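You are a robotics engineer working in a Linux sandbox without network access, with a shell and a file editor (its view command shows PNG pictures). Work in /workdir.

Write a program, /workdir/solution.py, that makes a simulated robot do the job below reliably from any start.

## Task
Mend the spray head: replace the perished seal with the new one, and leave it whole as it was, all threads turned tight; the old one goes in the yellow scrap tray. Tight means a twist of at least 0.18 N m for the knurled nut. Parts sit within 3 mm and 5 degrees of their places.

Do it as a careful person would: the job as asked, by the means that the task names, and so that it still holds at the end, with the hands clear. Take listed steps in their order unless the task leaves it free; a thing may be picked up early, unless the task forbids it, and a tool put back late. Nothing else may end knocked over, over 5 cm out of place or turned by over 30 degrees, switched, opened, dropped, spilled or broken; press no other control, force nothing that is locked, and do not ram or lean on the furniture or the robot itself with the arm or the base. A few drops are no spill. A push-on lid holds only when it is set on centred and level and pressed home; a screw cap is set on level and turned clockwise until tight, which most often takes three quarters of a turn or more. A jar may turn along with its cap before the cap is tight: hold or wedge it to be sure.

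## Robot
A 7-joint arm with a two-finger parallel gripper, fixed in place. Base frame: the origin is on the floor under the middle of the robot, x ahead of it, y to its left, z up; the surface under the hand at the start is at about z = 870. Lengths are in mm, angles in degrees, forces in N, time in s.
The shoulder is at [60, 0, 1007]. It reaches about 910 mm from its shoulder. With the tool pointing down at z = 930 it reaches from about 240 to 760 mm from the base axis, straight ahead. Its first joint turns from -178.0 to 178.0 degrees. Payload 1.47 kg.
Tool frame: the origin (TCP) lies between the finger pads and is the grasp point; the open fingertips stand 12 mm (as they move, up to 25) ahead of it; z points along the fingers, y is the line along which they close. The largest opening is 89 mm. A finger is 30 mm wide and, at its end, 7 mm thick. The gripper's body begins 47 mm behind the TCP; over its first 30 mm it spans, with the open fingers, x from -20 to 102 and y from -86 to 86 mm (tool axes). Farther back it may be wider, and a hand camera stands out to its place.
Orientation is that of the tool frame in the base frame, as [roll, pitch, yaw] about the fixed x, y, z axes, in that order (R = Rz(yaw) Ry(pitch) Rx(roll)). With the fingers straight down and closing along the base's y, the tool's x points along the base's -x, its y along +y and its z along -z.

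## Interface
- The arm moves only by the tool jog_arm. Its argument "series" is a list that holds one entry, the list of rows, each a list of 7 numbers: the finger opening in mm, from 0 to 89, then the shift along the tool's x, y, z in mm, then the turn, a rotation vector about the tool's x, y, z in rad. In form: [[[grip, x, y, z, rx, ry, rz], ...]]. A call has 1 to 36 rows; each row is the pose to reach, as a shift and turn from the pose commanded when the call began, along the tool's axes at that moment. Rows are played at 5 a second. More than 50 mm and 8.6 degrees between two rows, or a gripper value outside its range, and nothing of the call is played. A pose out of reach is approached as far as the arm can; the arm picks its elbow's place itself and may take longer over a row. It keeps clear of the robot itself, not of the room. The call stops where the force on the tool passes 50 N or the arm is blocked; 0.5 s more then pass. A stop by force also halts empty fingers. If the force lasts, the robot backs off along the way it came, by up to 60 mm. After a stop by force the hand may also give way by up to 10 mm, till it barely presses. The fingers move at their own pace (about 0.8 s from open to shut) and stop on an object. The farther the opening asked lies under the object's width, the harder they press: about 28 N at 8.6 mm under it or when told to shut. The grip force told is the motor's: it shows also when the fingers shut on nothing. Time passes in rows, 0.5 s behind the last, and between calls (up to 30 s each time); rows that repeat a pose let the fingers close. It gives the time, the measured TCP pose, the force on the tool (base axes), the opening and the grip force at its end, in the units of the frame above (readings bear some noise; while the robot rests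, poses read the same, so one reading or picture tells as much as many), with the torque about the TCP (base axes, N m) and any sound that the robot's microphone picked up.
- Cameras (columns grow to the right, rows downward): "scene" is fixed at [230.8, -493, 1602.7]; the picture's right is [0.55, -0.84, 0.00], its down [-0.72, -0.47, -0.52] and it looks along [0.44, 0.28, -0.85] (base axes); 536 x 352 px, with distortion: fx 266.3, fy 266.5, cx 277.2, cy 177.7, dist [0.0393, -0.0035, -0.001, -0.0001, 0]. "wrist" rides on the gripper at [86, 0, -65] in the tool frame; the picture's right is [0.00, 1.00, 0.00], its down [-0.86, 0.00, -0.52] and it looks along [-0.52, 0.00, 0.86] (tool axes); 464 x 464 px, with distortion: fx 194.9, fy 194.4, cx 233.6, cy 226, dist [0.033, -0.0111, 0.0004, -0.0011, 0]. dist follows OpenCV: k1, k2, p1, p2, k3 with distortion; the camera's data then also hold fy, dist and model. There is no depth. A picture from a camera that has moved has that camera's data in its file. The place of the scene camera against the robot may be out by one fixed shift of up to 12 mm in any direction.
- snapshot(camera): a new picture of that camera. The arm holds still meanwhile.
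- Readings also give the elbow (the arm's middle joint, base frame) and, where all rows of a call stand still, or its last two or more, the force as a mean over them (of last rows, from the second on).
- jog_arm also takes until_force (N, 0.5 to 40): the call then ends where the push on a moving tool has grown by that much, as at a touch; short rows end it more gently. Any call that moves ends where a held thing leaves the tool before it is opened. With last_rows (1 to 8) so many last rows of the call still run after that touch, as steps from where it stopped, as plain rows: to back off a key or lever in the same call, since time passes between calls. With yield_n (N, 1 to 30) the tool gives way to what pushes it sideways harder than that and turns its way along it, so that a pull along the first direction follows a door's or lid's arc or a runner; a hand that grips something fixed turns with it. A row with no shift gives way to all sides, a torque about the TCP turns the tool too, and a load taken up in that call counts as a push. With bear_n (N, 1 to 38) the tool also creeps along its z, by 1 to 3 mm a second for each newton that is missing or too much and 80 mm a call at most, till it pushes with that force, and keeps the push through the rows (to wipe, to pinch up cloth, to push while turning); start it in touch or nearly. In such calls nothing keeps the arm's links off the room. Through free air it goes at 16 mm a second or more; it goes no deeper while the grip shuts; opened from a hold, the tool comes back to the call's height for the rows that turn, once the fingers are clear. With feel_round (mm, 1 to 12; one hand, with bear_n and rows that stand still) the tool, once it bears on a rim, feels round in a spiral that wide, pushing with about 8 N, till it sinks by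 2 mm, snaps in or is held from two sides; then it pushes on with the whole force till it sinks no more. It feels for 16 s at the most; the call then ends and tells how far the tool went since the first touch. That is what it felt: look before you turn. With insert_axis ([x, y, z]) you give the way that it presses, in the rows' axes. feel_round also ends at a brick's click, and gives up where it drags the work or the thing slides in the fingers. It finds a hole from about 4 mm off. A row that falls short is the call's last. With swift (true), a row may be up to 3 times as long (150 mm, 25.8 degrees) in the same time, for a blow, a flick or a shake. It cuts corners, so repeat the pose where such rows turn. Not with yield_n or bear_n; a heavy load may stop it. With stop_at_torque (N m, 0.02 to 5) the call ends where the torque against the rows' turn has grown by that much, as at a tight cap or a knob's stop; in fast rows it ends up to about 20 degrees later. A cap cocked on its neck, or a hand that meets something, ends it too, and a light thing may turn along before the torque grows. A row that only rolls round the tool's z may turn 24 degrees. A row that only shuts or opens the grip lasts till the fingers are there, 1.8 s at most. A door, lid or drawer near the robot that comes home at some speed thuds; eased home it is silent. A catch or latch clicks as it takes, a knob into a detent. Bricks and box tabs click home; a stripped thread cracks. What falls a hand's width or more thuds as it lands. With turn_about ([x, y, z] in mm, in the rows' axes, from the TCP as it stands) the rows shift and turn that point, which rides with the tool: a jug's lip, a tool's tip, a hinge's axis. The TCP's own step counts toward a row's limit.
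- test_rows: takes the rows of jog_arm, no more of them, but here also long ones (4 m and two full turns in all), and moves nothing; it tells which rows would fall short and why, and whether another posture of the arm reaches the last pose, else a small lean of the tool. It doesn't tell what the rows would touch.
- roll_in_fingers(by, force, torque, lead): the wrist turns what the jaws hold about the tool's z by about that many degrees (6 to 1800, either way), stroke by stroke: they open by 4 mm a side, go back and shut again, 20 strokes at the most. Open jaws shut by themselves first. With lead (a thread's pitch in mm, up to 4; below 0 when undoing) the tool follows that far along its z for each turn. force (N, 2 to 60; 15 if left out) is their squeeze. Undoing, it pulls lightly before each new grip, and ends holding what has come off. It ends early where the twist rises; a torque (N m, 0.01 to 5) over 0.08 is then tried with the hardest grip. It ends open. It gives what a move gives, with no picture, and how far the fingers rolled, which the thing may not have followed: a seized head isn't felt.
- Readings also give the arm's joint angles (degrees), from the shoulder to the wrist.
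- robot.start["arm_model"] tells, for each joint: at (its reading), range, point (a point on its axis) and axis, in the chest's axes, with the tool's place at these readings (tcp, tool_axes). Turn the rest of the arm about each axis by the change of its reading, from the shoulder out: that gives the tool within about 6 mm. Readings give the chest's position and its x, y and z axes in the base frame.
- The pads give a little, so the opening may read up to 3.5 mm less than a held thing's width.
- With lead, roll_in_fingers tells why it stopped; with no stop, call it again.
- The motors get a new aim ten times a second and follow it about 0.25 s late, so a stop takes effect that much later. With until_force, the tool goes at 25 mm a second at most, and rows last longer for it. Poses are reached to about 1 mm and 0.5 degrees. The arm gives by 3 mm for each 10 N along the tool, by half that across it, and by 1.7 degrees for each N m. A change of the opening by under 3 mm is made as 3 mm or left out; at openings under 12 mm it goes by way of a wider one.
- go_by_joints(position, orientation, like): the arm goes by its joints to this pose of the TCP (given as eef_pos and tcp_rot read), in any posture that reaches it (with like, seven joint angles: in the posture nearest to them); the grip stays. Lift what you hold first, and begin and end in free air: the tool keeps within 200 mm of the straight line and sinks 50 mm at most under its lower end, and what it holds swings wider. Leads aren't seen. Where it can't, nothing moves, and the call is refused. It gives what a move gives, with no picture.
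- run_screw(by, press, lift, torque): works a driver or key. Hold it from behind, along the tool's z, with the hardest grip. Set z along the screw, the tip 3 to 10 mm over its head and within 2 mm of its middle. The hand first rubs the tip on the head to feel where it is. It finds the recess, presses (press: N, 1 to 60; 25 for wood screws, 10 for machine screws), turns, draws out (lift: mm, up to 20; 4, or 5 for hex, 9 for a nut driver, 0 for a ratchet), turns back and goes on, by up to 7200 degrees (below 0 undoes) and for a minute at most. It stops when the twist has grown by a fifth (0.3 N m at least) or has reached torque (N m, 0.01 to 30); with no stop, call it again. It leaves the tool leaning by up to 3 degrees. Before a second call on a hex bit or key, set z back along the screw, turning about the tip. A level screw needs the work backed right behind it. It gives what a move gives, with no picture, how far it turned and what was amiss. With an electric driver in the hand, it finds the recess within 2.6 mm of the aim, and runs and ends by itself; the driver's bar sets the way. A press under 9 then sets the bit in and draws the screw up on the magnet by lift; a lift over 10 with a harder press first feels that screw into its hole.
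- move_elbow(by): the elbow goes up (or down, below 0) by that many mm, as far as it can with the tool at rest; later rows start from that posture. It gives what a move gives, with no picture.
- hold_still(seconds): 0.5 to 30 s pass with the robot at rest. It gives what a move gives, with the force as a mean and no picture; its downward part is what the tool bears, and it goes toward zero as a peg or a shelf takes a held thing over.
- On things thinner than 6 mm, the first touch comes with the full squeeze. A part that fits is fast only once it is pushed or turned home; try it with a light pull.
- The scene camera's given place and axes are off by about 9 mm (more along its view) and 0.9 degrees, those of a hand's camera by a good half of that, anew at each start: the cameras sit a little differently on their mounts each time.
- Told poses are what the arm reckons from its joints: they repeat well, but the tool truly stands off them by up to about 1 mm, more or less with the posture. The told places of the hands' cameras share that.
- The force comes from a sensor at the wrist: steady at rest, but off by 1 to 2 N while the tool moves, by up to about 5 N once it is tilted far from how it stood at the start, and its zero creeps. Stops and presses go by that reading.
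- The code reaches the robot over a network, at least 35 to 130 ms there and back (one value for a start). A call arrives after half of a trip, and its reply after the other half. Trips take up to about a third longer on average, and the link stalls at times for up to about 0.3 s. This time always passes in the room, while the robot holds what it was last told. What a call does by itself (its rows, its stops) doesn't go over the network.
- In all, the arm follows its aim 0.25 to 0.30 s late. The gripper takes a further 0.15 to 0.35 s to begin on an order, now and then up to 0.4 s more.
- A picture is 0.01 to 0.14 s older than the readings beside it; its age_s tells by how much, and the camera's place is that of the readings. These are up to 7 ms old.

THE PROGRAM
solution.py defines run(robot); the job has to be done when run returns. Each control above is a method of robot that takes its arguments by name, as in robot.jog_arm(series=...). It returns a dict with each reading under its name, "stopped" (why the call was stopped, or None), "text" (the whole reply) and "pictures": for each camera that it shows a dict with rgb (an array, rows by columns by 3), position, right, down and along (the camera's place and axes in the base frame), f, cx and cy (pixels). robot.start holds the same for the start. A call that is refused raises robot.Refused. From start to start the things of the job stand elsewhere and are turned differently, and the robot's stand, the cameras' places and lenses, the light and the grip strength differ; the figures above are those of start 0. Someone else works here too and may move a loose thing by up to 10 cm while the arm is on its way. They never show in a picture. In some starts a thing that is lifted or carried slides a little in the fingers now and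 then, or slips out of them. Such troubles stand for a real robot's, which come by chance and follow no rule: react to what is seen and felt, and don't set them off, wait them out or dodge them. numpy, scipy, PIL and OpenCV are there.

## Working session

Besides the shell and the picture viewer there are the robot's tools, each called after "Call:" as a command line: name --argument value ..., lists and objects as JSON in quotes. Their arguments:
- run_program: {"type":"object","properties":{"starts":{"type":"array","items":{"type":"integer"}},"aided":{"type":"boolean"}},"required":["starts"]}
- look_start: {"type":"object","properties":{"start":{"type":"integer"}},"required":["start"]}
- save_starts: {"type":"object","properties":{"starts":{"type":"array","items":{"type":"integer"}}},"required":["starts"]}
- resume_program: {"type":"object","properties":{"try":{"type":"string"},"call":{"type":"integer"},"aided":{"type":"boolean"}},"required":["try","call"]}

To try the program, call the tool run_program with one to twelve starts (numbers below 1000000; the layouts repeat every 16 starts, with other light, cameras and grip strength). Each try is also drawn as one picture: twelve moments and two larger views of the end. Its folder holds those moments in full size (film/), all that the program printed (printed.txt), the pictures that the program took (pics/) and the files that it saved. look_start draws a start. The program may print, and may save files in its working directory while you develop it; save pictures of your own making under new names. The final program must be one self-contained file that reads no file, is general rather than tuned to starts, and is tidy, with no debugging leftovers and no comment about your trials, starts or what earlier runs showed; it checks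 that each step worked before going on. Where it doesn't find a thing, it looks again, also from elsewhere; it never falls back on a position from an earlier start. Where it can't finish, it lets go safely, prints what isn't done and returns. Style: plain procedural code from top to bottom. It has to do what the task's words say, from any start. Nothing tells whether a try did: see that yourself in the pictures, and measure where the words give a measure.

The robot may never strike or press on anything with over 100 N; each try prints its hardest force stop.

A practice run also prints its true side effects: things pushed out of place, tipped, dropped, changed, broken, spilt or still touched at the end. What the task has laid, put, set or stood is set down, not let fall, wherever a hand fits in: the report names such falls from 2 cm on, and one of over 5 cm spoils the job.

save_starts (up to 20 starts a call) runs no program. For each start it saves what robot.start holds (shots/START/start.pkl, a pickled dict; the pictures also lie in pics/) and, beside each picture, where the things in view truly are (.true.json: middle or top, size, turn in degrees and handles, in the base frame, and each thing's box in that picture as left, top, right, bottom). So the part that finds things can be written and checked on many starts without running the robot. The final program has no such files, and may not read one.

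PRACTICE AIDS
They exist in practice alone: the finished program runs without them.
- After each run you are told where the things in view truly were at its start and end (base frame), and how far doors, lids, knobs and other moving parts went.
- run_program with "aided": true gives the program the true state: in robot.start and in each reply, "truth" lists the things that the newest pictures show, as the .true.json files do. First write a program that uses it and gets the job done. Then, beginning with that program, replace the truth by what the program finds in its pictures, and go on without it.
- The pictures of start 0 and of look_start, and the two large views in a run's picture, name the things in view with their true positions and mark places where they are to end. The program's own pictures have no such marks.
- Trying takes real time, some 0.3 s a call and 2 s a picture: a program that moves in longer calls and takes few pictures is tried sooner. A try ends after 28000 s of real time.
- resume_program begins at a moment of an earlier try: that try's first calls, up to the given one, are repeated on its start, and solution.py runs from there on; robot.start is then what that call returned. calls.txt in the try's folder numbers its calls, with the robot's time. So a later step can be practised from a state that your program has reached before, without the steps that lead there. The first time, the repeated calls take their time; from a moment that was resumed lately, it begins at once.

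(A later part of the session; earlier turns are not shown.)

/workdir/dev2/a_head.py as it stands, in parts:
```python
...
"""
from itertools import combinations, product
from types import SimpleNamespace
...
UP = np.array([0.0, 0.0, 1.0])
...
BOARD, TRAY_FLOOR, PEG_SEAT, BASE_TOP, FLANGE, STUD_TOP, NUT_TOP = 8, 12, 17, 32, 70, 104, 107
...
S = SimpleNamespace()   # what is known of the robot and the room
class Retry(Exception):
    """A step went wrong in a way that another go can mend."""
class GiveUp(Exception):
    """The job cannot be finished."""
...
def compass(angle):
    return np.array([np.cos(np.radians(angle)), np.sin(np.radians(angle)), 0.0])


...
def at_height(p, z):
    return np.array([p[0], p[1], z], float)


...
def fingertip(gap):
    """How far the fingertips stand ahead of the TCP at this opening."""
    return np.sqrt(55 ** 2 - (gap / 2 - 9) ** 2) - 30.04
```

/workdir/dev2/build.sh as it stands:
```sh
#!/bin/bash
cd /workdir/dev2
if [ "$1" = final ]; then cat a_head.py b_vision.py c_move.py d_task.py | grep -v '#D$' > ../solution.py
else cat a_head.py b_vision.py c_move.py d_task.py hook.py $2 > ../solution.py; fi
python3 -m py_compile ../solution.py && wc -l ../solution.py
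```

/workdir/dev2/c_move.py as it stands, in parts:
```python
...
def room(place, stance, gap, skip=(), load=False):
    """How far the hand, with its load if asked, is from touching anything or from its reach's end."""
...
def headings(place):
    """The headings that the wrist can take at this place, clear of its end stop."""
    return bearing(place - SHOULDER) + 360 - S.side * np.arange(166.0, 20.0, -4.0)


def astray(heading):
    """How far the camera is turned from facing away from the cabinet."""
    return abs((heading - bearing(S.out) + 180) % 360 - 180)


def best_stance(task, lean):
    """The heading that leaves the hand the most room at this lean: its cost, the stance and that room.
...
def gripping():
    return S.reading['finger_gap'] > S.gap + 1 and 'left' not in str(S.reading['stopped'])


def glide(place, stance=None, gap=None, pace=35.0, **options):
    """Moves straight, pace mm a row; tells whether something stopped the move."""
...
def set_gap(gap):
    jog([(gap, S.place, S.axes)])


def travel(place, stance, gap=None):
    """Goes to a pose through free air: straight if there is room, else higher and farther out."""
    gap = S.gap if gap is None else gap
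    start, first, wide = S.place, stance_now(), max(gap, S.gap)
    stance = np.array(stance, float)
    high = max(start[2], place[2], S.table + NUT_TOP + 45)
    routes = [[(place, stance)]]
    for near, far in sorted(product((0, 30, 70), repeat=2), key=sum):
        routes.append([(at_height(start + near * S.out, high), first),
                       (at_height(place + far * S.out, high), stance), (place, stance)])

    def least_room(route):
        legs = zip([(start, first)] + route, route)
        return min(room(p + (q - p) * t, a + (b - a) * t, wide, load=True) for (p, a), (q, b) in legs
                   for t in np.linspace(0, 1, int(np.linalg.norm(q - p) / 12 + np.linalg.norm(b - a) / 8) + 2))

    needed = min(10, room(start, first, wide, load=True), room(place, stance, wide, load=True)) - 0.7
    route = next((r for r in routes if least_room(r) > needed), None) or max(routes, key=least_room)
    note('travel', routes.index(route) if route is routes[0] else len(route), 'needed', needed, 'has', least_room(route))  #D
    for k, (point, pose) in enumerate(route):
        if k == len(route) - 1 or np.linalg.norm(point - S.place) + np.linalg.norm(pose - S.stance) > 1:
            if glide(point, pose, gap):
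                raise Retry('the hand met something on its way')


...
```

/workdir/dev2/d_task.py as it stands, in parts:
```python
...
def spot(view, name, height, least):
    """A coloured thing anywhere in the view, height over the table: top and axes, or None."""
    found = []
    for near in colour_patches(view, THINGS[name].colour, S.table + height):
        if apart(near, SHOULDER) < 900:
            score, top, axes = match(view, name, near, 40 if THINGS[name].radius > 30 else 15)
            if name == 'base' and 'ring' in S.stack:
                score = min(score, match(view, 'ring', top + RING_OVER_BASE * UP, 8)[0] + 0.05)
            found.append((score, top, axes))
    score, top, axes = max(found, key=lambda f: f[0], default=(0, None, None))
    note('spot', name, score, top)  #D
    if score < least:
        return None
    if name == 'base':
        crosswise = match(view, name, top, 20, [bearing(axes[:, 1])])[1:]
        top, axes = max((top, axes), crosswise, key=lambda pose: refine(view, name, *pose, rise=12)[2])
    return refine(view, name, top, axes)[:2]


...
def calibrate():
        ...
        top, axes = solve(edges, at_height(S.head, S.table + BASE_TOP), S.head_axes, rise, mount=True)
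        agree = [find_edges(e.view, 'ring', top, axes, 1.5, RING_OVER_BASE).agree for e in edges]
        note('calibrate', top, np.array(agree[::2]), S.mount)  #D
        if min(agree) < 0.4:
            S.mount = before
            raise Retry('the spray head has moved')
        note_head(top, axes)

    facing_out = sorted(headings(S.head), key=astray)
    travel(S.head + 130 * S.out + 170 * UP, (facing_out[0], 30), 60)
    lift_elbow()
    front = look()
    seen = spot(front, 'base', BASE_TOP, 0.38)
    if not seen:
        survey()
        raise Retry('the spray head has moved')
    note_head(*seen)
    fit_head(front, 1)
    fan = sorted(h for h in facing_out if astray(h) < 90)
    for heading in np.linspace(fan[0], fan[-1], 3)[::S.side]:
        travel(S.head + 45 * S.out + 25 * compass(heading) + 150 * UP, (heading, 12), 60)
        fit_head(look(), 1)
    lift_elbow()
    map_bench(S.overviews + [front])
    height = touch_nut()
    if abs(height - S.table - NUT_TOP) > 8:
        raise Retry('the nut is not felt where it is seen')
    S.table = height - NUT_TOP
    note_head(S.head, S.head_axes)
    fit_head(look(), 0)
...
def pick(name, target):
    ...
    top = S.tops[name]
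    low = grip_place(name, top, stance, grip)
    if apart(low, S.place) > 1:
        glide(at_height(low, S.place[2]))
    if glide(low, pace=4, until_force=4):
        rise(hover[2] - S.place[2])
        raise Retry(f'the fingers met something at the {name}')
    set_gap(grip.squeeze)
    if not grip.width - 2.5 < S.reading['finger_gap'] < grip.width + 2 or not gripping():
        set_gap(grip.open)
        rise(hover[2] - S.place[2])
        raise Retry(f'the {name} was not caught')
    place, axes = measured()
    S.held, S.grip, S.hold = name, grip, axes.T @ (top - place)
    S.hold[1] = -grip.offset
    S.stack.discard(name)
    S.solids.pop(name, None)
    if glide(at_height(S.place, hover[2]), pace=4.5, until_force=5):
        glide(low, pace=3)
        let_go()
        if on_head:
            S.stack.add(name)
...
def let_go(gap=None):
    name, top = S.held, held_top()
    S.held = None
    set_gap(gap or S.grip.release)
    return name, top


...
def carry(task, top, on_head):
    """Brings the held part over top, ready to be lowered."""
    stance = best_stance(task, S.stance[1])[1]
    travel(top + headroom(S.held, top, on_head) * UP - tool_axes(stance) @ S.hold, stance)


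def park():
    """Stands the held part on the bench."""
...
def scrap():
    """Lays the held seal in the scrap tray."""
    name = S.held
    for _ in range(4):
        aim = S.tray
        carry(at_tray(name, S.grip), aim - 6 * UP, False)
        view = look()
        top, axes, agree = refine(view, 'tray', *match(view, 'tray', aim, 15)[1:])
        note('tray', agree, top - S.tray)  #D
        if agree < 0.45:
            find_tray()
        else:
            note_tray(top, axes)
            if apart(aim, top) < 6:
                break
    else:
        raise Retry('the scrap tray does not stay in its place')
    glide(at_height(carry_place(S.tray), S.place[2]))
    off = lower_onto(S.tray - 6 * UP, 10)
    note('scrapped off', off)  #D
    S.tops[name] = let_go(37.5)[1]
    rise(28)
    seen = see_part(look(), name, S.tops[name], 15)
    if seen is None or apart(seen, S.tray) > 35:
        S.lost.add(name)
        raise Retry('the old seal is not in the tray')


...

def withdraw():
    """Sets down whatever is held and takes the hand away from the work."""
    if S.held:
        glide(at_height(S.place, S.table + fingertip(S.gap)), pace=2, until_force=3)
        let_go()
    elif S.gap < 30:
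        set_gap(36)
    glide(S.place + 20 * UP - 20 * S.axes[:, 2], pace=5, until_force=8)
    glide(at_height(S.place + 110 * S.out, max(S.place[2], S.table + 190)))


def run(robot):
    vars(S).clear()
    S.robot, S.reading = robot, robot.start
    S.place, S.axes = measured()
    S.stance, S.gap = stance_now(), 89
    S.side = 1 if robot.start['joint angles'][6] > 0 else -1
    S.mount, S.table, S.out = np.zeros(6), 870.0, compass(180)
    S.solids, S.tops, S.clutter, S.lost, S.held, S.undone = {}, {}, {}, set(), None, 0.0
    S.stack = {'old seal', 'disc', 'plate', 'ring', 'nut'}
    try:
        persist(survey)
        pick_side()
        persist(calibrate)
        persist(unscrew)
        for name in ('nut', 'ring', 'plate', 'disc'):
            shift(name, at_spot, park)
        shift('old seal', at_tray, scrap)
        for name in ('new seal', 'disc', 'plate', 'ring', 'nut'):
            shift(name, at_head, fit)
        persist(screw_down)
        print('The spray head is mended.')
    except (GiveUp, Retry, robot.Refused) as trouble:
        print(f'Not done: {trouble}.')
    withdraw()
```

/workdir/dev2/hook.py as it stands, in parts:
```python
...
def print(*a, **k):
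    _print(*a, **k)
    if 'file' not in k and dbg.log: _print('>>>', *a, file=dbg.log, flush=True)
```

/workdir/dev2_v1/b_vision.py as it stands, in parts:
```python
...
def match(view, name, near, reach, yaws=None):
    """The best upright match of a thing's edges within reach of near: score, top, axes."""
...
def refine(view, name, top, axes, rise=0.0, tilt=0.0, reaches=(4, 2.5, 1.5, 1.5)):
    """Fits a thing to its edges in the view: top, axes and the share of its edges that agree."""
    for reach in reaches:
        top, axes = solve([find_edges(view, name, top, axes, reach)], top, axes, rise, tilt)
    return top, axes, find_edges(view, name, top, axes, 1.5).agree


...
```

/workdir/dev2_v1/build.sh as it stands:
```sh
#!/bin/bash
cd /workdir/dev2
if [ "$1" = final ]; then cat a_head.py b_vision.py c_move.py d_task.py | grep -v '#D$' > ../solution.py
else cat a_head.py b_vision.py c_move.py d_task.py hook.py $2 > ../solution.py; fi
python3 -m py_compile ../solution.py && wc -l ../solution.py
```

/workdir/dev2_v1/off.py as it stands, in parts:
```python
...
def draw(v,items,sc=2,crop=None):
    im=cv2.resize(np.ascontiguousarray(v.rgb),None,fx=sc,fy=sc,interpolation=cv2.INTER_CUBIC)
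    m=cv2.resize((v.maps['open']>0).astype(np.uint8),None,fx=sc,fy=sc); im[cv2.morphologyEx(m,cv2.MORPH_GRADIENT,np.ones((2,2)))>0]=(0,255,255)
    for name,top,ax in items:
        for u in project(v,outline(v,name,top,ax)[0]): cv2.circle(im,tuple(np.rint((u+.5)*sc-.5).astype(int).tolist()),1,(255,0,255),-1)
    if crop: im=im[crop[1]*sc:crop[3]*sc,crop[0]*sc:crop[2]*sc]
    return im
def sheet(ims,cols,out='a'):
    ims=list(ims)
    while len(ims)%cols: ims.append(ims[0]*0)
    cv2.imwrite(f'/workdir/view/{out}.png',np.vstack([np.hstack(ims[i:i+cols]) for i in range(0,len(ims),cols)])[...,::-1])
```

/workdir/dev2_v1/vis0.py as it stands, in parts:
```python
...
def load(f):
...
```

```bash
cd /workdir; for s in 0 7 14 3 4 5 6; do echo "== $s"; f=runs/021_start$s/log.txt; grep -E "^travel" $f | awk '{print $4}' | sort -n | head -3 | tr '\n' ' '; echo -n " | has "; grep -E "^travel" $f | awk '{print $6}' | sort -n | head -3 | tr '\n' ' '; echo; echo -n "dabs: "; grep "^dab" $f | awk '{print $2}' | uniq -c | tr '\n' ' ' | tr -s ' '; echo; grep -E "^(tight|swing|>>>|tray)" $f | tr '\n' ';'; echo; grep "^held" $f | cut -c1-110; done
```

```text
== 0
-2.45 1.42 3.23  | has -1.75 2.12 3.93 
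dabs:  1 new 1 disc 1 plate 1 ring 7 nut 
swing 480.46 512.46 15;tray 0.62 [-0.81  0.83  0.  ];swing 480.43 512.43 15;tight -0.18 [-0.08, -0.22, 0.31];>>> The spray head is mended.;>>> t 1101.7 real 3511 cpu 19;
held nut 0.71 1.0 [-1.8  -0.43  0.39] free 1.0 [-2.36 -0.39  1.16] [-10.84   0.24]
held ring 0.7 0.97 [-0.67 -0.14  0.14] free 0.99 [-0.79 -0.18  0.34] [-11.62  -0.38]
held plate 0.72 0.95 [-1.95  0.15  0.41] free 0.96 [-0.99  0.15 -0.51] [-12.39   0.45]
held disc 0.86 0.96 [-0.34 -0.04  0.07] free 0.96 [-0.37 -0.04  0.11] [-11.99   0.36]
held new seal 0.64 0.74 [-0.7  -0.04  0.45] free 0.88 [-1.36 -0.36  1.02] [-29.5    1.23]
held disc 0.85 0.94 [-0.03  0.13  0.01] free 0.93 [-0.32  0.14  0.33] [-12.25  -0.03]
held plate 0.7 0.95 [-0.22 -0.02  0.05] free 0.95 [ 0.61 -0.04 -0.77] [-12.21   0.24]
held ring 0.62 0.76 [ 1.02 -0.53 -0.27] free 0.97 [ 1.61 -0.11 -1.1 ] [-14.57   0.97]
held nut 0.63 0.82 [-0.82  0.28  0.18] free 0.82 [-0.68  0.22  0.26] [-10.88  -0.4 ]
== 7
0.36 4.61 5.22  | has 1.06 5.31 5.92 
dabs:  1 new 1 disc 1 plate 1 ring 1 nut 
swing 384.08 504.08 0;tray 0.97 [-2.09  2.69  0.  ];swing 384.08 504.08 0;tight -0.24 [-0.13, 0.06, 0.32];>>> The spray head is mended.;>>> _run(_Spy(robot));>>> t 554.9 real 1612 cpu 17;
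held nut 0.71 0.87 [ 0.35  0.4  -0.  ] free 0.93 [-0.94  0.59  1.14] [-0.86  0.  ]
held ring 0.66 0.57 [1.47 0.51 0.  ] free 0.94 [0.12 0.46 1.28] [ 0.29 -0.53]
held plate 0.66 0.95 [ 1.02  0.28 -0.  ] free 0.95 [0.82 0.29 0.15] [-0.25 -0.28]
held disc 0.85 0.94 [-0.14  0.55 -0.  ] free 0.94 [-0.08  0.54 -0.05] [ 0.08 -0.31]
held new seal 0.71 0.5 [-1.45  0.54 -0.01] free 0.81 [-2.18  0.73  1.04] [ 4.98 -1.51]
held disc 0.87 0.94 [ 0.32  0.86 -0.  ] free 0.94 [0.18 0.88 0.15] [-0.33  0.19]
held plate 0.77 0.96 [-0.67  0.48  0.  ] free 0.97 [ 0.35  0.37 -0.86] [-0.25 -0.01]
held ring 0.62 0.95 [ 0.01  0.15 -0.  ] free 0.93 [-0.49  0.13  0.67] [-2.43  0.37]
held nut 0.68 0.95 [-0.55  0.45  0.  ] free 0.92 [-1.19  0.43  0.55] [-0.2  -0.13]
== 14
-40.54 -40.04 3.8  | has -39.84 -39.64 4.5 
dabs:  1 new 1 disc 1 plate 1 ring 1 nut 
swing 452.36 524.36 0;tray 0.64 [0.47 1.36 0.  ];swing 452.36 524.36 0;tight -0.18 [-0.04, -0.06, 0.3];>>> The spray head is mended.;>>> t 623.3 real 1710 cpu 18;
held nut 0.67 0.82 [-1.05 -1.06 -0.  ] free 0.85 [-1.32 -1.09  0.35] [0.63 0.08]
held ring 0.69 0.87 [ 0.4  -0.73 -0.  ] free 0.9 [-0.36 -0.58  0.78] [0.39 0.77]
held plate 0.76 0.91 [-0.89 -0.57 -0.  ] free 0.96 [-0.15 -0.55 -0.56] [ 0.1  -0.37]
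held disc 0.9 0.9 [-0.51 -0.58  0.  ] free 0.9 [ 0.19 -0.56 -0.61] [-0.29  0.94]
held new seal 0.69 0.52 [-1.11 -0.61  0.  ] free 0.85 [-1.71 -0.41  0.79] [4.88 4.82]
held disc 0.87 0.93 [-0.42 -0.4   0.  ] free 0.93 [-0.22 -0.38 -0.18] [-0.07  0.3 ]
held plate 0.64 0.95 [ 0.01 -0.56 -0.  ] free 0.95 [ 0.38 -0.53 -0.29] [-0.2   0.23]
held ring 0.6 0.88 [ 0.51 -1.06 -0.  ] free 0.93 [ 0.58 -0.99 -0.08] [0.43 0.43]
held nut 0.6 0.89 [-0.19 -0.55 -0.  ] free 0.92 [-0.6  -0.56  0.43] [0.73 0.18]
== 3
5.03 5.3 5.3  | has 5.73 6.0 6.0 
dabs:  1 new 1 disc 1 plate 1 ring 1 nut 
swing 371.33 487.33 0;tray 0.92 [-1.53  4.27  0.  ];swing 371.33 487.33 0;tight -0.34 [-0.02, -0.05, 0.32];>>> The spray head is mended.;>>> t 555.3 real 1498 cpu 18;
held nut 0.67 0.97 [-0.66  0.03  0.  ] free 1.0 [-2.46 -0.01  2.06] [ 1.96 -0.03]
held ring 0.68 0.93 [0.09 0.16 0.  ] free 0.97 [-0.56  0.05  0.72] [ 0.17 -0.42]
held plate 0.63 0.91 [-0.1   0.27  0.  ] free 0.94 [ 0.22  0.25 -0.28] [-0.12 -0.36]
held disc 0.87 0.99 [-0.25 -0.07 -0.  ] free 0.99 [-0.62 -0.07  0.38] [-0.34 -0.48]
held new seal 0.66 0.71 [-0.47  0.25  0.  ] free 0.85 [-2.27  0.02  2.48] [ 5.72 -1.23]
held disc 0.86 0.94 [-0.6   0.33  0.  ] free 0.94 [-0.38  0.33 -0.22] [-0.27 -0.36]
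held plate 0.63 0.94 [-1.86  0.28  0.  ] free 0.96 [-0.68  0.28 -1.03] [ 0.1  -0.13]
held ring 0.59 0.92 [-0.69 -0.25 -0.  ] free 0.92 [-0.54 -0.06 -0.16] [0.32 0.71]
held nut 0.65 0.92 [-1.98  0.1  -0.  ] free 1.0 [-3.28  0.19  1.43] [1.27 0.95]
== 4
-1.4 4.76 4.93  | has -0.7 5.46 5.63 
dabs:  1 new 1 disc 1 plate 1 ring 1 nut 
swing 391.79 511.79 0;tray 0.86 [-1.02  2.34  0.  ];swing 391.79 511.79 0;tight -0.24 [0.02, -0.05, 0.33];>>> The spray head is mended.;>>> t 562.0 real 1485 cpu 16;
held nut 0.66 0.69 [-1.11 -0.69  0.  ] free 0.72 [ 0.87 -0.56 -1.39] [11.02  0.72]
held ring 0.69 0.91 [-0.69 -0.66 -0.  ] free 0.94 [-0.48 -0.69 -0.14] [ 0.61 -0.  ]
held plate 0.79 0.96 [-0.82 -0.67  0.  ] free 0.96 [-0.14 -0.62 -0.55] [-0.25  0.59]
held disc 0.86 0.96 [-0.02 -0.26 -0.  ] free 0.94 [ 0.33 -0.25 -0.32] [-0.32 -0.3 ]
held new seal 0.67 0.63 [ 0.19 -0.65  0.  ] free 0.77 [-2.78 -0.41  3.28] [5.49 3.19]
held disc 0.86 0.94 [-0.66 -0.43  0.  ] free 0.94 [-0.09 -0.42 -0.5 ] [-0.28 -0.07]
held plate 0.63 0.96 [-0.38 -0.65  0.  ] free 0.96 [ 0.67 -0.66 -0.84] [0.07 0.13]
held ring 0.58 0.83 [ 0.08 -1.2  -0.  ] free 0.93 [ 0.32 -0.93 -0.24] [0.75 0.98]
held nut 0.66 0.92 [ 0.07 -0.46  0.  ] free 0.95 [-1.2  -0.45  1.3 ] [1.53 0.96]
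== 5
4.78 5.3 5.3  | has 5.48 6.0 6.0 
dabs:  1 new 7 disc 1 plate 1 ring 1 nut 
swing 144.18 264.18 0;tray 0.9 [-0.36  5.26  0.  ];swing 144.2 264.2 0;tight -0.2 [0.01, -0.01, 0.3];>>> The spray head is mended.;>>> t 588.4 real 1647 cpu 24;
held nut 0.72 0.92 [-0.09  0.17  0.  ] free 0.97 [-1.3   0.07  1.45] [ 1.6  -0.54]
held ring 0.67 0.91 [ 0.86  0.58 -0.  ] free 0.96 [-0.02  0.53  0.99] [ 0.58 -0.32]
held plate 0.65 0.9 [-0.83 -0.27  0.  ] free 0.93 [ 0.08 -0.33 -0.79] [ 0.32 -0.26]
held disc 0.87 0.96 [-2.88 -0.39 -0.01] free 0.96 [-1.02 -0.42 -1.82] [-0.22 -0.21]
held new seal 0.68 0.57 [ 0.14 -0.4  -0.  ] free 0.86 [-1.37 -0.57  1.93] [ 5.97 -5.69]
held disc 0.89 0.93 [-1.21 -0.11  0.  ] free 0.93 [-0.06 -0.13 -1.14] [-0.05 -0.32]
held plate 0.75 0.95 [ 0.39 -0.17 -0.  ] free 0.96 [-0.27 -0.17  0.57] [-0.09 -0.09]
held ring 0.61 0.92 [ 0.48 -0.4  -0.  ] free 0.91 [ 0.76 -0.19 -0.34] [0.04 0.48]
held nut 0.65 0.97 [-0.74 -0.01 -0.01] free 0.97 [-1.17  0.07  0.37] [-0.   0.3]
== 6
4.89 5.3 5.3  | has 5.59 6.0 6.0 
dabs:  1 new 1 disc 1 plate 1 ring 1 nut 
swing 383.84 503.84 0;tray 0.77 [-1.72  2.79  0.  ];swing 383.85 503.85 0;tight -0.27 [-0.01, -0.02, 0.32];>>> The spray head is mended.;>>> t 561.9 real 1446 cpu 21;
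held nut 0.63 0.68 [-0.06 -0.2  -0.  ] free 0.82 [-0.45 -0.17  0.72] [5.67 1.24]
held ring 0.7 0.72 [-0.09 -0.25 -0.  ] free 0.91 [ 0.1  -0.09 -0.05] [0.93 0.56]
held plate 0.76 0.91 [-0.28 -0.34  0.  ] free 0.91 [ 0.19 -0.33 -0.35] [ 0.02 -0.47]
held disc 0.87 0.9 [-1.08 -0.26 -0.01] free 0.92 [-0.27 -0.24 -0.68] [-0.12  0.17]
held new seal 0.69 0.55 [ 0.34 -0.43 -0.  ] free 0.79 [-2.17 -0.14  2.77] [5.69 3.06]
held disc 0.9 0.92 [-0.26 -0.01  0.  ] free 0.92 [ 0.31  0.01 -0.49] [-0.41 -0.22]
held plate 0.64 0.93 [ 0.16 -0.31 -0.  ] free 0.95 [ 0.02 -0.32  0.12] [ 0.05 -0.11]
held ring 0.61 0.91 [ 0.62 -0.49  0.  ] free 0.9 [ 0.44 -0.55  0.25] [0.53 0.14]
held nut 0.68 0.85 [-0.38 -0.31  0.  ] free 0.88 [-0.96 -0.22  0.63] [0.93 0.66]
```

```bash
cd /workdir; grep -B8 -A12 -E "^travel.*needed -40" runs/021_start14/log.txt | cut -c1-170 | head -60; echo; grep -B3 -A4 -E "^travel.*needed -" runs/021_start0/log.txt runs/021_start4/log.txt -h | cut -c1-150; for s in 0 7 12 14 3 4 5 6; do echo "== $s"; grep -E "^(cabinet)" runs/021_start$s/log.txt | tail -1;  grep -E "^part" runs/021_start$s/log.txt | awk '{ if ($0 ~ /seal/) print $2,$4,$5; else print $2,$3,$4}' | tr '\n' ';'; echo; done
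```

```text
#15 pic 6
head_edges [633.31 -17.89 905.82] [0.74 0.75]
calibrate [643.93 -15.92 902.17] [0.85 0.74] [ 3.09 -0.94 11.64 -0.25  0.29 -0.36]
travel 0 needed 3.8 has 4.5
  #16 24.1 8 g60  [605.3, 40.2, 1020.1] e [-0.1 -0.   0.1] [-0.1 -0.   0.2] F [-0.2, 0.0, 0.2] T 0.01 g 60.0 0.0 J [20, 12, -12, 95, -10, 72, -95]  
#17 pic 7
head_edges [644.55 -16.31 902.35] [0.81 0.79]
calibrate [643.89 -16.66 901.46] [0.85 0.74 0.75] [ 1.79 -1.16 12.41 -0.2   0.43 -0.47]
travel 0 needed -40.04 has -39.64
  #18 26.7 8 g60  [629.6, 32.9, 1020.0] e [ 0.6 -1.3  0. ] [0.1 0.3 0.1] F [-0.4, 0.1, 0.1] T 0.0 g 60.0 0.0 J [19, 29, -18, 70, 0, 91, -46]  
#19 pic 8
head_edges [643.91 -16.43 901.74] [0.71 0.87]
calibrate [643.94 -16.56 901.34] [0.84 0.73 0.77 0.87] [ 1.91 -1.13 12.53 -0.16  0.42 -0.52]
  #20 28.1 1 g60  [629.4, 33.3, 1020.2] e [0. 0. 0.] [0. 0. 0.] F [-0.5, 0.2, 0.2] T 0.0 g 60.0 0.1 J [19, 29, -18, 70, 0, 91, -46]  {'out of reach, approached as far as 
cabinet 135.38 37.38 head n 96.0 seal n 80.71
stance [496.0, 0.0] room 37.85
travel 0 needed -40.54 has -39.84
  #21 31.9 12 g0  [643.9, -16.5, 1017.2] e [-0.   0.1 -0. ] [ 0.2 -0.1 -0.1] F [-0.1, -0.1, -0.2] T 0.0 g 0.0 20.5 J [2, 22, -5, 80, 2, 78, -139]  
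  #22 33.8 6 g0 u3 [643.7, -16.6, 1004.5] e [-0.2 -0.  -0.7] [ 0.3  0.1 -0. ] F [-0.1, 0.0, 0.2] T -0.01 g 0.0 20.0 J [2, 22, -5, 82, 2, 76, -139]  
  #23 36.1 15 g0 u3 [644.4, -16.8, 1001.3] e [ 0.5 -0.2  0. ] [-0.2 -0.  -0. ] F [-0.2, 0.1, 0.4] T 0.0 g 0.0 19.6 J [2, 22, -5, 83, 2, 75, -139] stopped in row 9: the fo
  #24 37.1 2 g0  [643.7, -16.7, 1016.9] e [-0.3 -0.1 -0.4] [-0.2  0.  -0. ] F [-0.3, 0.0, -0.3] T 0.0 g 0.0 20.8 J [2, 22, -5, 81, 2, 78, -139]  
  #25 38.5 1 g44  [643.8, -16.8, 1017.2] e [-0.1 -0.1  0. ] [-0.3  0.  -0. ] F [-0.2, 0.1, 0.0] T -0.01 g 43.6 0.0 J [2, 22, -5, 81, 2, 78, -139]  
#26 pic 9
head_edges [643.37 -16.36 901.8 ] [0.74 0.9 ]
calibrate [643.69 -16.71 902.08] [0.79 0.73 0.77 0.86 0.89] [ 2.35 -0.55 12.27 -0.15  0.26 -0.33]
cabinet 134.36 37.95 head n 98.0 seal n 79.28
spot tray 0.81 [501.38 -67.68 896.08]
spot new seal 0.71 [ 530.62 -160.61  895.08]
===== unscrew after call 26

spot new seal 0.74 [ 610.16 -246.21  894.25]
===== unscrew after call 30
swing 480.46 512.46 15
travel 0 needed -2.45 has -1.75
  #31 54.9 2 g36  [677.9, -148.9, 1017.5] e [ 0.3 -0.7  0.1] [-0.1  0.1  0.3] F [0.0, 0.3, -0.2] T -0.01 g 35.6 0.1 J [-11, 24, 2, 80, -13, 67, -125] 
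#32 pic 10
head 0.6 0.74 [-0.02  0.03 32.  ] -0.0
  #33 55.9 1 g36  [678.2, -148.6, 1017.5] e [ 0.7 -0.4  0.1] [-0.1  0.1  0.2] F [-0.3, 0.2, 0.0] T -0.01 g 35.6 0.2 J [-11, 24, 2, 80, -13, 67, -126] 
--
part plate 0.5 0.91 [-0.08  0.4   0.  ]
===== ring fit after call 211
stance [493.0, 0.0] room 14.79
travel 3 needed -1.4 has -0.7
  #212 357.5 1 g22  [643.8, -146.8, 1021.7] e [ 0.4  0.4 -0.4] [ 0.  -0.1  0. ] F [0.0, -0.5, -0.1] T -0.01 g 21.6 0.0 J [-17, 26, 4, 74, -2, 80, -149
  #213 359.3 6 g22  [597.7, 31.0, 1022.3] e [ 0.2 -0.5  0.2] [-0.   0.3  0.1] F [-0.1, -0.6, 0.3] T 0.0 g 21.6 0.0 J [-6, 12, 10, 93, -2, 75, -129]  
  #214 360.5 3 g22  [597.4, 31.4, 941.3] e [-0.1 -0.1  0.8] [0.1 0.2 0.1] F [-0.2, -0.1, 0.3] T 0.0 g 21.6 0.0 J [-6, 15, 10, 103, -3, 63, -128]  
#215 pic 35
== 0
cabinet 134.46 31.89 head n 26.0 seal n -0.68
nut 0.91 0.96;ring 0.82 1.0;plate 0.69 0.96;disc 0.87 0.97;old 0.64 0.76;new 0.82 0.8;new 0.7 0.63;disc 0.87 0.99;disc 0.74 0.83;plate 0.79 0.96;plate 0.47 0.85;ring 0.75 1.0;ring 0.78 0.95;nut 0.91 0.92;
== 7
cabinet 135.08 30.96 head n 108.0 seal n 83.91
nut 0.89 0.94;ring 0.83 1.0;plate 0.76 0.96;disc 0.87 0.99;old 0.67 0.77;new 0.86 0.78;new 0.79 0.87;disc 0.87 1.0;disc 0.67 0.83;plate 0.77 0.96;plate 0.62 0.91;ring 0.72 0.99;ring 0.75 0.96;nut 0.89 0.98;
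== 12
cabinet 134.85 33.62 head n 108.0 seal n 71.22
nut 0.89 1.0;ring 0.82 0.97;plate 0.67 0.96;disc 0.88 1.0;old 0.8 0.29;old 0.71 0.04;old 0.76 1.0;old 0.83 0.8;old 0.83 0.69;old 0.84 0.57;old 0.83 0.82;old 0.81 0.69;
== 14
cabinet 134.36 37.95 head n 98.0 seal n 79.28
nut 0.91 0.98;ring 0.83 1.0;plate 0.75 0.96;disc 0.89 0.99;old 0.58 0.8;new 0.86 0.76;new 0.79 0.76;disc 0.9 1.0;disc 0.74 0.83;plate 0.76 0.96;plate 0.59 0.93;ring 0.72 0.99;ring 0.77 0.99;nut 0.91 0.98;
== 3
cabinet 135.33 32.02 head n 102.0 seal n 84.18
nut 0.88 0.98;ring 0.8 1.0;plate 0.64 0.96;disc 0.85 0.99;old 0.56 0.52;new 0.85 0.77;new 0.77 0.77;disc 0.86 0.97;disc 0.65 0.81;plate 0.64 0.95;plate 0.52 0.88;ring 0.69 0.97;ring 0.73 0.97;nut 0.88 0.96;
== 4
cabinet 134.79 27.56 head n 106.0 seal n 64.97
nut 0.89 0.98;ring 0.79 1.0;plate 0.75 0.96;disc 0.86 0.99;old 0.57 0.75;new 0.86 0.82;new 0.76 0.71;disc 0.86 1.0;disc 0.74 0.85;plate 0.77 0.96;plate 0.5 0.91;ring 0.71 1.0;ring 0.75 0.9;nut 0.9 1.0;
== 5
cabinet 135.18 36.41 head n 98.0 seal n 71.09
nut 0.88 1.0;ring 0.81 0.99;plate 0.73 0.96;disc 0.86 0.99;old 0.62 0.75;new 0.85 0.76;new 0.77 0.8;disc 0.87 1.0;disc 0.7 0.85;plate 0.72 0.95;plate 0.64 0.9;ring 0.71 1.0;ring 0.75 0.99;nut 0.88 1.0;
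== 6
cabinet 134.84 34.62 head n 130.0 seal n 68.95
nut 0.9 0.94;ring 0.83 1.0;plate 0.8 0.95;disc 0.86 0.99;old 0.62 0.75;new 0.85 0.82;new 0.79 0.88;disc 0.88 0.99;disc 0.61 0.79;plate 0.13 0.13;plate 0.58 0.95;plate 0.33 0.3;plate 0.58 0.98;plate 0.77 0.96;plate 0.59 0.89;ring 0.74 1.0;ring 0.78 0.97;nut 0.9 0.98;
```

```bash
cd /workdir; cat > dev2/slide.py <<'E'
import pickle,re,sys,numpy as np
from scipy.spatial.transform import Rotation as R
N={'nut':'knurled nut','ring':'guard ring','plate':'spray plate','disc':'swirl disc','old':'perished seal','new':'new seal'}
for d in sys.argv[1:]:
    out=[];pic=None
    for l in open(d+'/log.txt'):
        m=re.match(r'#\d+ pic (\d+)',l)
        if m: pic=m.group(1)
        if l.startswith('held'):
            n=l.split()[1]; x=pickle.load(open(f'{d}/x_{pic}.pkl','rb'))
            t=[t for t in x['truth'] or [] if t['name']==N[n]]
            if not t: out.append(f'{n} ?'); continue
            A=R.from_euler('xyz',x['tcp_rot'],True).as_matrix(); v=A.T@(np.array(t[0]['centre'])-x['eef_pos'])
            out.append(f"{n} {v[0]:.0f},{v[1]:.0f},{v[2]:.0f}/{t[0]['tilt']}")
    print(d[-8:],' | '.join(out))
E
python3 dev2/slide.py runs/021_start{7,14,3,4,5,6,0} runs/020_start{1,2}; grep -E "^dab disc" runs/021_start5/log.txt; grep -E "^dab nut" runs/021_start0/log.txt
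```

```text
1_start7 nut 0,-1,24/0 | ring -0,-1,21/1 | plate 0,-0,20/0 | disc 0,-1,22/0 | new -1,-1,21/2 | disc -0,-2,24/0 | plate -1,-2,19/0 | ring -1,-24,30/0 | nut -1,-2,23/1
_start14 nut -1,-0,23/1 | ring 0,-1,19/0 | plate 0,-0,18/1 | disc 0,-0,22/1 | new -0,0,21/4 | disc 0,1,22/1 | plate 1,1,19/0 | ring -0,-22,30/0 | nut 1,1,23/1
1_start3 nut -0,0,23/0 | ring 1,-0,20/1 | plate 0,-0,18/0 | disc 1,-0,21/0 | new 1,0,21/1 | disc 2,0,21/0 | plate 1,0,18/0 | ring -0,-21,30/1 | nut -1,1,22/1
1_start4 nut -1,-1,23/0 | ring -1,-0,18/0 | plate -1,-0,19/1 | disc 0,1,22/1 | new -0,-1,22/3 | disc -0,0,22/0 | plate 0,-0,19/0 | ring 0,-23,29/1 | nut -2,0,23/1
1_start5 nut -1,0,22/0 | ring -1,-0,19/0 | plate -1,-0,19/0 | disc -2,-1,20/0 | new 1,-1,21/5 | disc -2,-1,21/0 | plate -1,-0,20/0 | ring 0,-23,30/0 | nut -1,-0,23/1
1_start6 nut 0,0,22/0 | ring -0,-0,18/0 | plate 0,-1,19/1 | disc -1,-0,21/0 | new 0,-0,21/3 | disc -1,0,22/0 | plate -0,-0,19/0 | ring 1,-22,29/0 | nut -0,0,22/0
1_start0 nut 4,-0,23/0 | ring 4,-1,20/0 | plate 4,0,20/1 | disc 4,0,22/0 | new 6,-0,24/1 | disc 5,-0,22/0 | plate 5,-0,19/0 | ring 3,-22,28/1 | nut 5,0,22/1
0_start1 nut 1,-1,23/0 | ring 1,-0,19/1 | plate 1,0,18/0 | disc 1,-1,21/0 | new 1,0,21/5 | disc 1,-1,23/0 | plate 2,-0,20/0 | ring 1,-22,30/0 | nut 1,-1,22/0
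0_start2 nut -0,1,21/0 | ring 0,1,18/0 | plate 1,0,18/0 | disc 1,-0,21/0 | new 1,1,21/2 | disc 0,1,22/0 | plate 1,1,18/0 | ring 0,-21,29/0 | nut -0,1,22/0
dab disc [0. 0. 0.] [ 0.1  -0.06 -0.79] [ 0.37 -0.13  0.  ]
dab disc [-0.75  0.25  0.  ] [-0.49 -0.15 -0.69] [0.34 0.   0.  ]
dab disc [0.25 0.75 0.  ] [ 0.8   0.34 -0.69] [-0.54 -0.23  0.  ]
dab disc [-0.25  1.    0.  ] [ 0.29 -0.07 -1.89] [0.07 0.44 0.  ]
dab disc [-0.25  1.    0.  ] [ 0.18  0.01 -0.99] [-0.05  0.24  0.  ]
dab disc [-0.25  1.    0.  ] [-0.51  1.22  0.21] [ 0.65 -0.    0.  ]
dab disc [ 0. -1.  0.] [ 0.18 -1.29 -3.79] [-0.16  0.07  0.  ]
dab nut [0. 0. 0.] [ 0.48 -0.58 -0.71] [ 0.05 -0.27  0.  ]
dab nut [-0.25  0.25  0.  ] [-0.52  0.42  0.19] [-0.25  0.17  0.  ]
dab nut [0.5 0.5 0. ] [0.48 0.72 0.19] [-0.22 -0.    0.  ]
dab nut [-0.5 -0.5  0. ] [-0.1  -0.44 -0.41] [ 0.3  -0.53  0.  ]
dab nut [-1.  -0.5  0. ] [-1.21 -0.31  0.19] [-0.25 -0.44  0.  ]
dab nut [1.25 0.   0.  ] [ 1.39 -0.61 -1.91] [-0.29 -0.38  0.  ]
dab nut [-0.5  -1.25  0.  ] [ 0.36 -1.52 -2.61] [-0.09  0.03  0.  ]
```

```bash
cd /workdir/dev2; cat > t9.py <<'E'
exec(open('/workdir/dev2/off.py').read())
ims=[]
for f in ['021_start12/x_24','021_start12/x_25','021_start0/x_24','021_start14/x_24']:
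    v=load(f'/workdir/runs/{f}.pkl'); S.mount=v.d['mount']; S.table=v.d['table']
    t=v.truth['scrap tray']; near=np.array([*t['centre'][:2],S.table+26])+[3,-3,0]
    sc,top,ax=match(v,'tray',near,15)
    for rise,tilt in((0,0),(3,3),(5,6)):
        a,b,c=refine(v,'tray',top,ax,rise,tilt)
        print(f,round(sc,2),rise,tilt,a-t['centre'],np.degrees(np.arccos(b[2,2])).round(1),round(c,2),t['tilt'])
    ims.append(draw(v,[('tray',a,b)],1))
sheet(ims,2)
E
python3 t9.py
```

```text
021_start12/x_24 0.49 0 0 [ 4.41 -2.72 12.58] 0.0 0.34 7
021_start12/x_24 0.49 3 3 [ 3.99 -1.28 10.18] 7.4 0.78 7
021_start12/x_24 0.49 5 6 [ 4.01 -1.25 10.17] 7.4 0.79 7
021_start12/x_25 0.65 0 0 [ 3.67 -1.3  12.58] 0.0 0.8 7
021_start12/x_25 0.65 3 3 [ 2.63 -1.11 13.93] 2.4 0.89 7
021_start12/x_25 0.65 5 6 [ 2.63 -1.11 13.93] 2.4 0.89 7
021_start0/x_24 0.66 0 0 [-0.81 -0.86  8.25] 0.0 0.61 0
021_start0/x_24 0.66 3 3 [-0.24 -0.29  9.26] 0.4 0.91 0
021_start0/x_24 0.66 5 6 [-0.24 -0.29  9.26] 0.4 0.91 0
021_start14/x_24 0.64 0 0 [ 0.84 -1.43  9.08] 0.0 0.64 0
021_start14/x_24 0.64 3 3 [ 0.95 -0.8  10.01] 0.1 0.9 0
021_start14/x_24 0.64 5 6 [ 0.95 -0.8  10.01] 0.1 0.9 0
```

View /workdir/view/a.png

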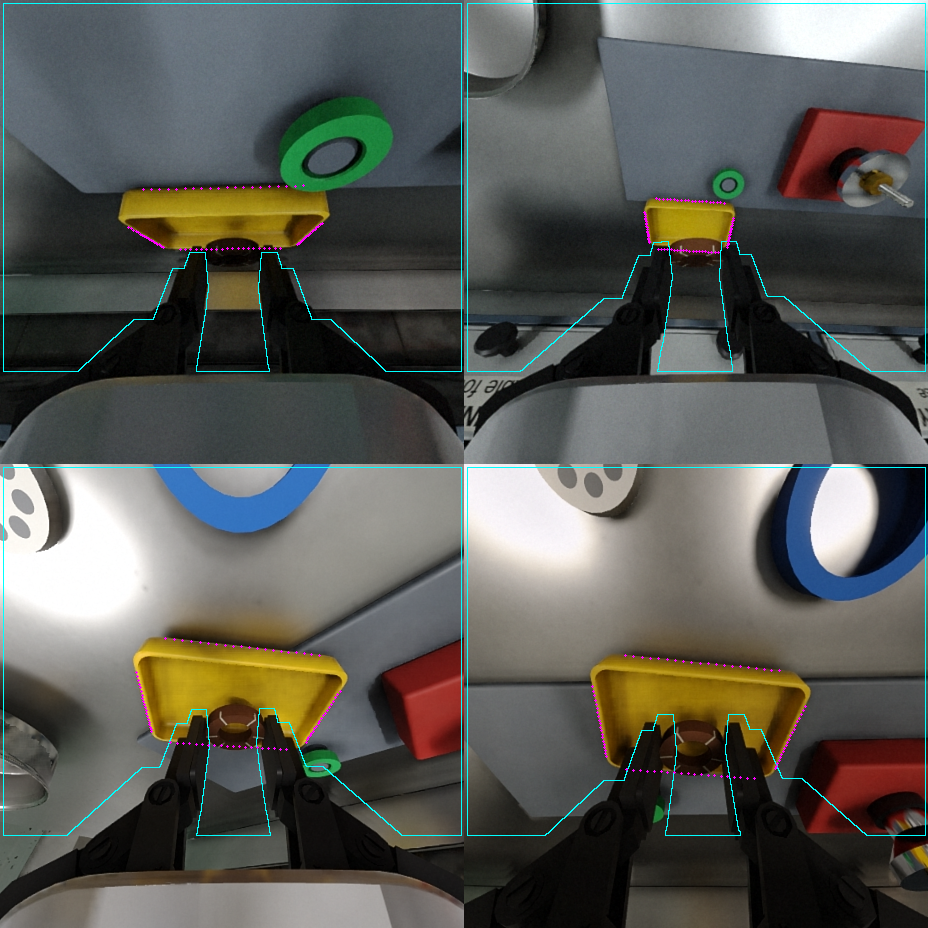

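```bash
cd /workdir/dev2; python3 - <<'E'
import re
def sub(f,a,b,n=1):
    s=open(f).read(); assert s.count(a)>=1,(f,a); open(f,'w').write(s.replace(a,b) if n==0 else s.replace(a,b,n))
sub('a_head.py','from itertools import','from contextlib import suppress\nfrom itertools import')
# tray may lean
sub('d_task.py',"""    return refine(view, name, top, axes)[:2]
""","""    return refine(view, name, top, axes, tilt=3 * (name == 'tray'))[:2]
""")
sub('d_task.py',"refine(view, 'tray', *match(view, 'tray', aim, 15)[1:])","refine(view, 'tray', *match(view, 'tray', aim, 15)[1:], rise=3, tilt=3)")
# lean kept
sub('d_task.py',"S.held, S.grip, S.hold = name, grip, axes.T @ (top - place)","S.held, S.grip, S.lean, S.hold = name, grip, stance[1], axes.T @ (top - place)")
sub('d_task.py','''    """Brings the held part over top, ready to be lowered."""
    stance = best_stance(task, S.stance[1])[1]
''','''    """Brings the held part over top, level and ready to be lowered."""
    _, stance, free = best_stance(task, S.lean)
    if free < 0:
        raise Retry(f'there is no room for the hand as it holds the {S.held}')
''')
# calibration fan
sub('d_task.py','''    fan = sorted(h for h in facing_out if astray(h) < 90)
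    for heading in np.linspace(fan[0], fan[-1], 3)[::S.side]:
        travel(S.head + 45 * S.out + 25 * compass(heading) + 150 * UP, (heading, 12), 60)
''','''    poses = [(S.head + 45 * S.out + 25 * compass(h) + 150 * UP, (h, 12), 60) for h in headings(S.head)]
    fan = [pose for pose in poses if astray(pose[1][0]) < 90 and room(*pose) > 5]
    if not fan:
        raise GiveUp('there is no room for the hand at the spray head')
    for k in (0, len(fan) // 2, -1):
        travel(*fan[k])
''')
sub('d_task.py','''    facing_out = sorted(headings(S.head), key=astray)
    travel(S.head + 130 * S.out + 170 * UP, (facing_out[0], 30), 60)
''','''    travel(S.head + 130 * S.out + 170 * UP, (min(headings(S.head), key=astray), 30), 60)
''')
sub('c_move.py',"return S.reading['finger_gap'] > S.gap + 1 and 'left' not in str(S.reading['stopped'])","return S.reading['grip_force'] > 1.5 and 'left' not in str(S.reading['stopped'])")
sub('d_task.py',"if not grip.width - 2.5 < S.reading['finger_gap'] < grip.width + 2 or not gripping():","if not grip.width - 3.5 < S.reading['finger_gap'] < grip.width + 2 or not gripping():")
sub('c_move.py',"""    for k, (point, pose) in enumerate(route):
""","""    if least_room(route) < min(-5, room(start, first, wide, load=True) - 1):
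        raise Retry('the way is blocked')
    for k, (point, pose) in enumerate(route):
""")
s=open('d_task.py').read()
a=s.index('def withdraw():'); b=s.index('def run(robot):')
s=s[:a]+'''def withdraw():
    """Sets down whatever is held and takes the hand away from the work."""
    if S.held:
        with suppress(Retry, GiveUp):
            park()
    with suppress(Retry):
        if S.held:
            glide(at_height(S.place, S.table + fingertip(S.gap)), pace=2, until_force=3)
    if S.held:
        let_go()
    with suppress(Retry):
        glide(at_height(S.place, max(S.place[2], S.table + NUT_TOP + 45)), pace=5, until_force=8)
    with suppress(Retry):
        glide(at_height(S.place + 110 * S.out, max(S.place[2], S.table + 190)))


'''+s[b:]
open('d_task.py','w').write(s)
E
grep -n "def headings" -A4 c_move.py; ./build.sh dev; grep -h "^#1[3-9] pic\|^  #1[3-9] " ../runs/021_start0/log.txt | cut -c1-140
```

```text
53:def headings(place):
54-    """The headings that the wrist can take at this place, clear of its end stop."""
55-    return bearing(place - SHOULDER) + 360 - S.side * np.arange(166.0, 20.0, -4.0)
56-
57-
1308 ../solution.py
  #13 29.2 9 g60  [591.0, -58.2, 1039.9] e [ 0.1  1.2 -0.1] [ 0.1 -0.  -0.1] F [-0.2, 0.1, 0.0] T -0.01 g 60.0 0.1 J [-8, -5, 8, 119, -27, 4
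  #14 30.1 1 g60  [590.8, -58.5, 1040.2] e [0. 0. 0.] [0. 0. 0.] F [-0.2, 0.1, -0.1] T 0.0 g 60.0 0.0 J [-8, -5, 8, 119, -27, 47, -121]  {'o
#15 pic 5
  #16 32.5 4 g60  [624.1, -104.6, 1020.2] e [ 0.2 -0.3  0.2] [-0.2 -0.1 -0.1] F [-0.1, 0.0, -0.5] T -0.01 g 60.0 0.1 J [-12, 10, 3, 100, -5,
#17 pic 6
  #18 35.0 7 g60  [641.9, -93.6, 1021.0] e [-0.3 -0.8  1. ] [-0.3 -0.1  0.1] F [0.0, 0.1, -0.1] T 0.0 g 60.0 0.0 J [-4, 19, -1, 85, -12, 73,
#19 pic 7
```

```bash
cd /workdir/dev2; python3 - <<'E'
s=open('d_task.py').read()
s=s.replace("""    if S.held:
        let_go()
    with suppress""","""    if S.held:
        let_go()
    elif gripping():
        set_gap(36)
    with suppress""")
open('d_task.py','w').write(s)
E
./build.sh dev
```

```text
1310 ../solution.py
```

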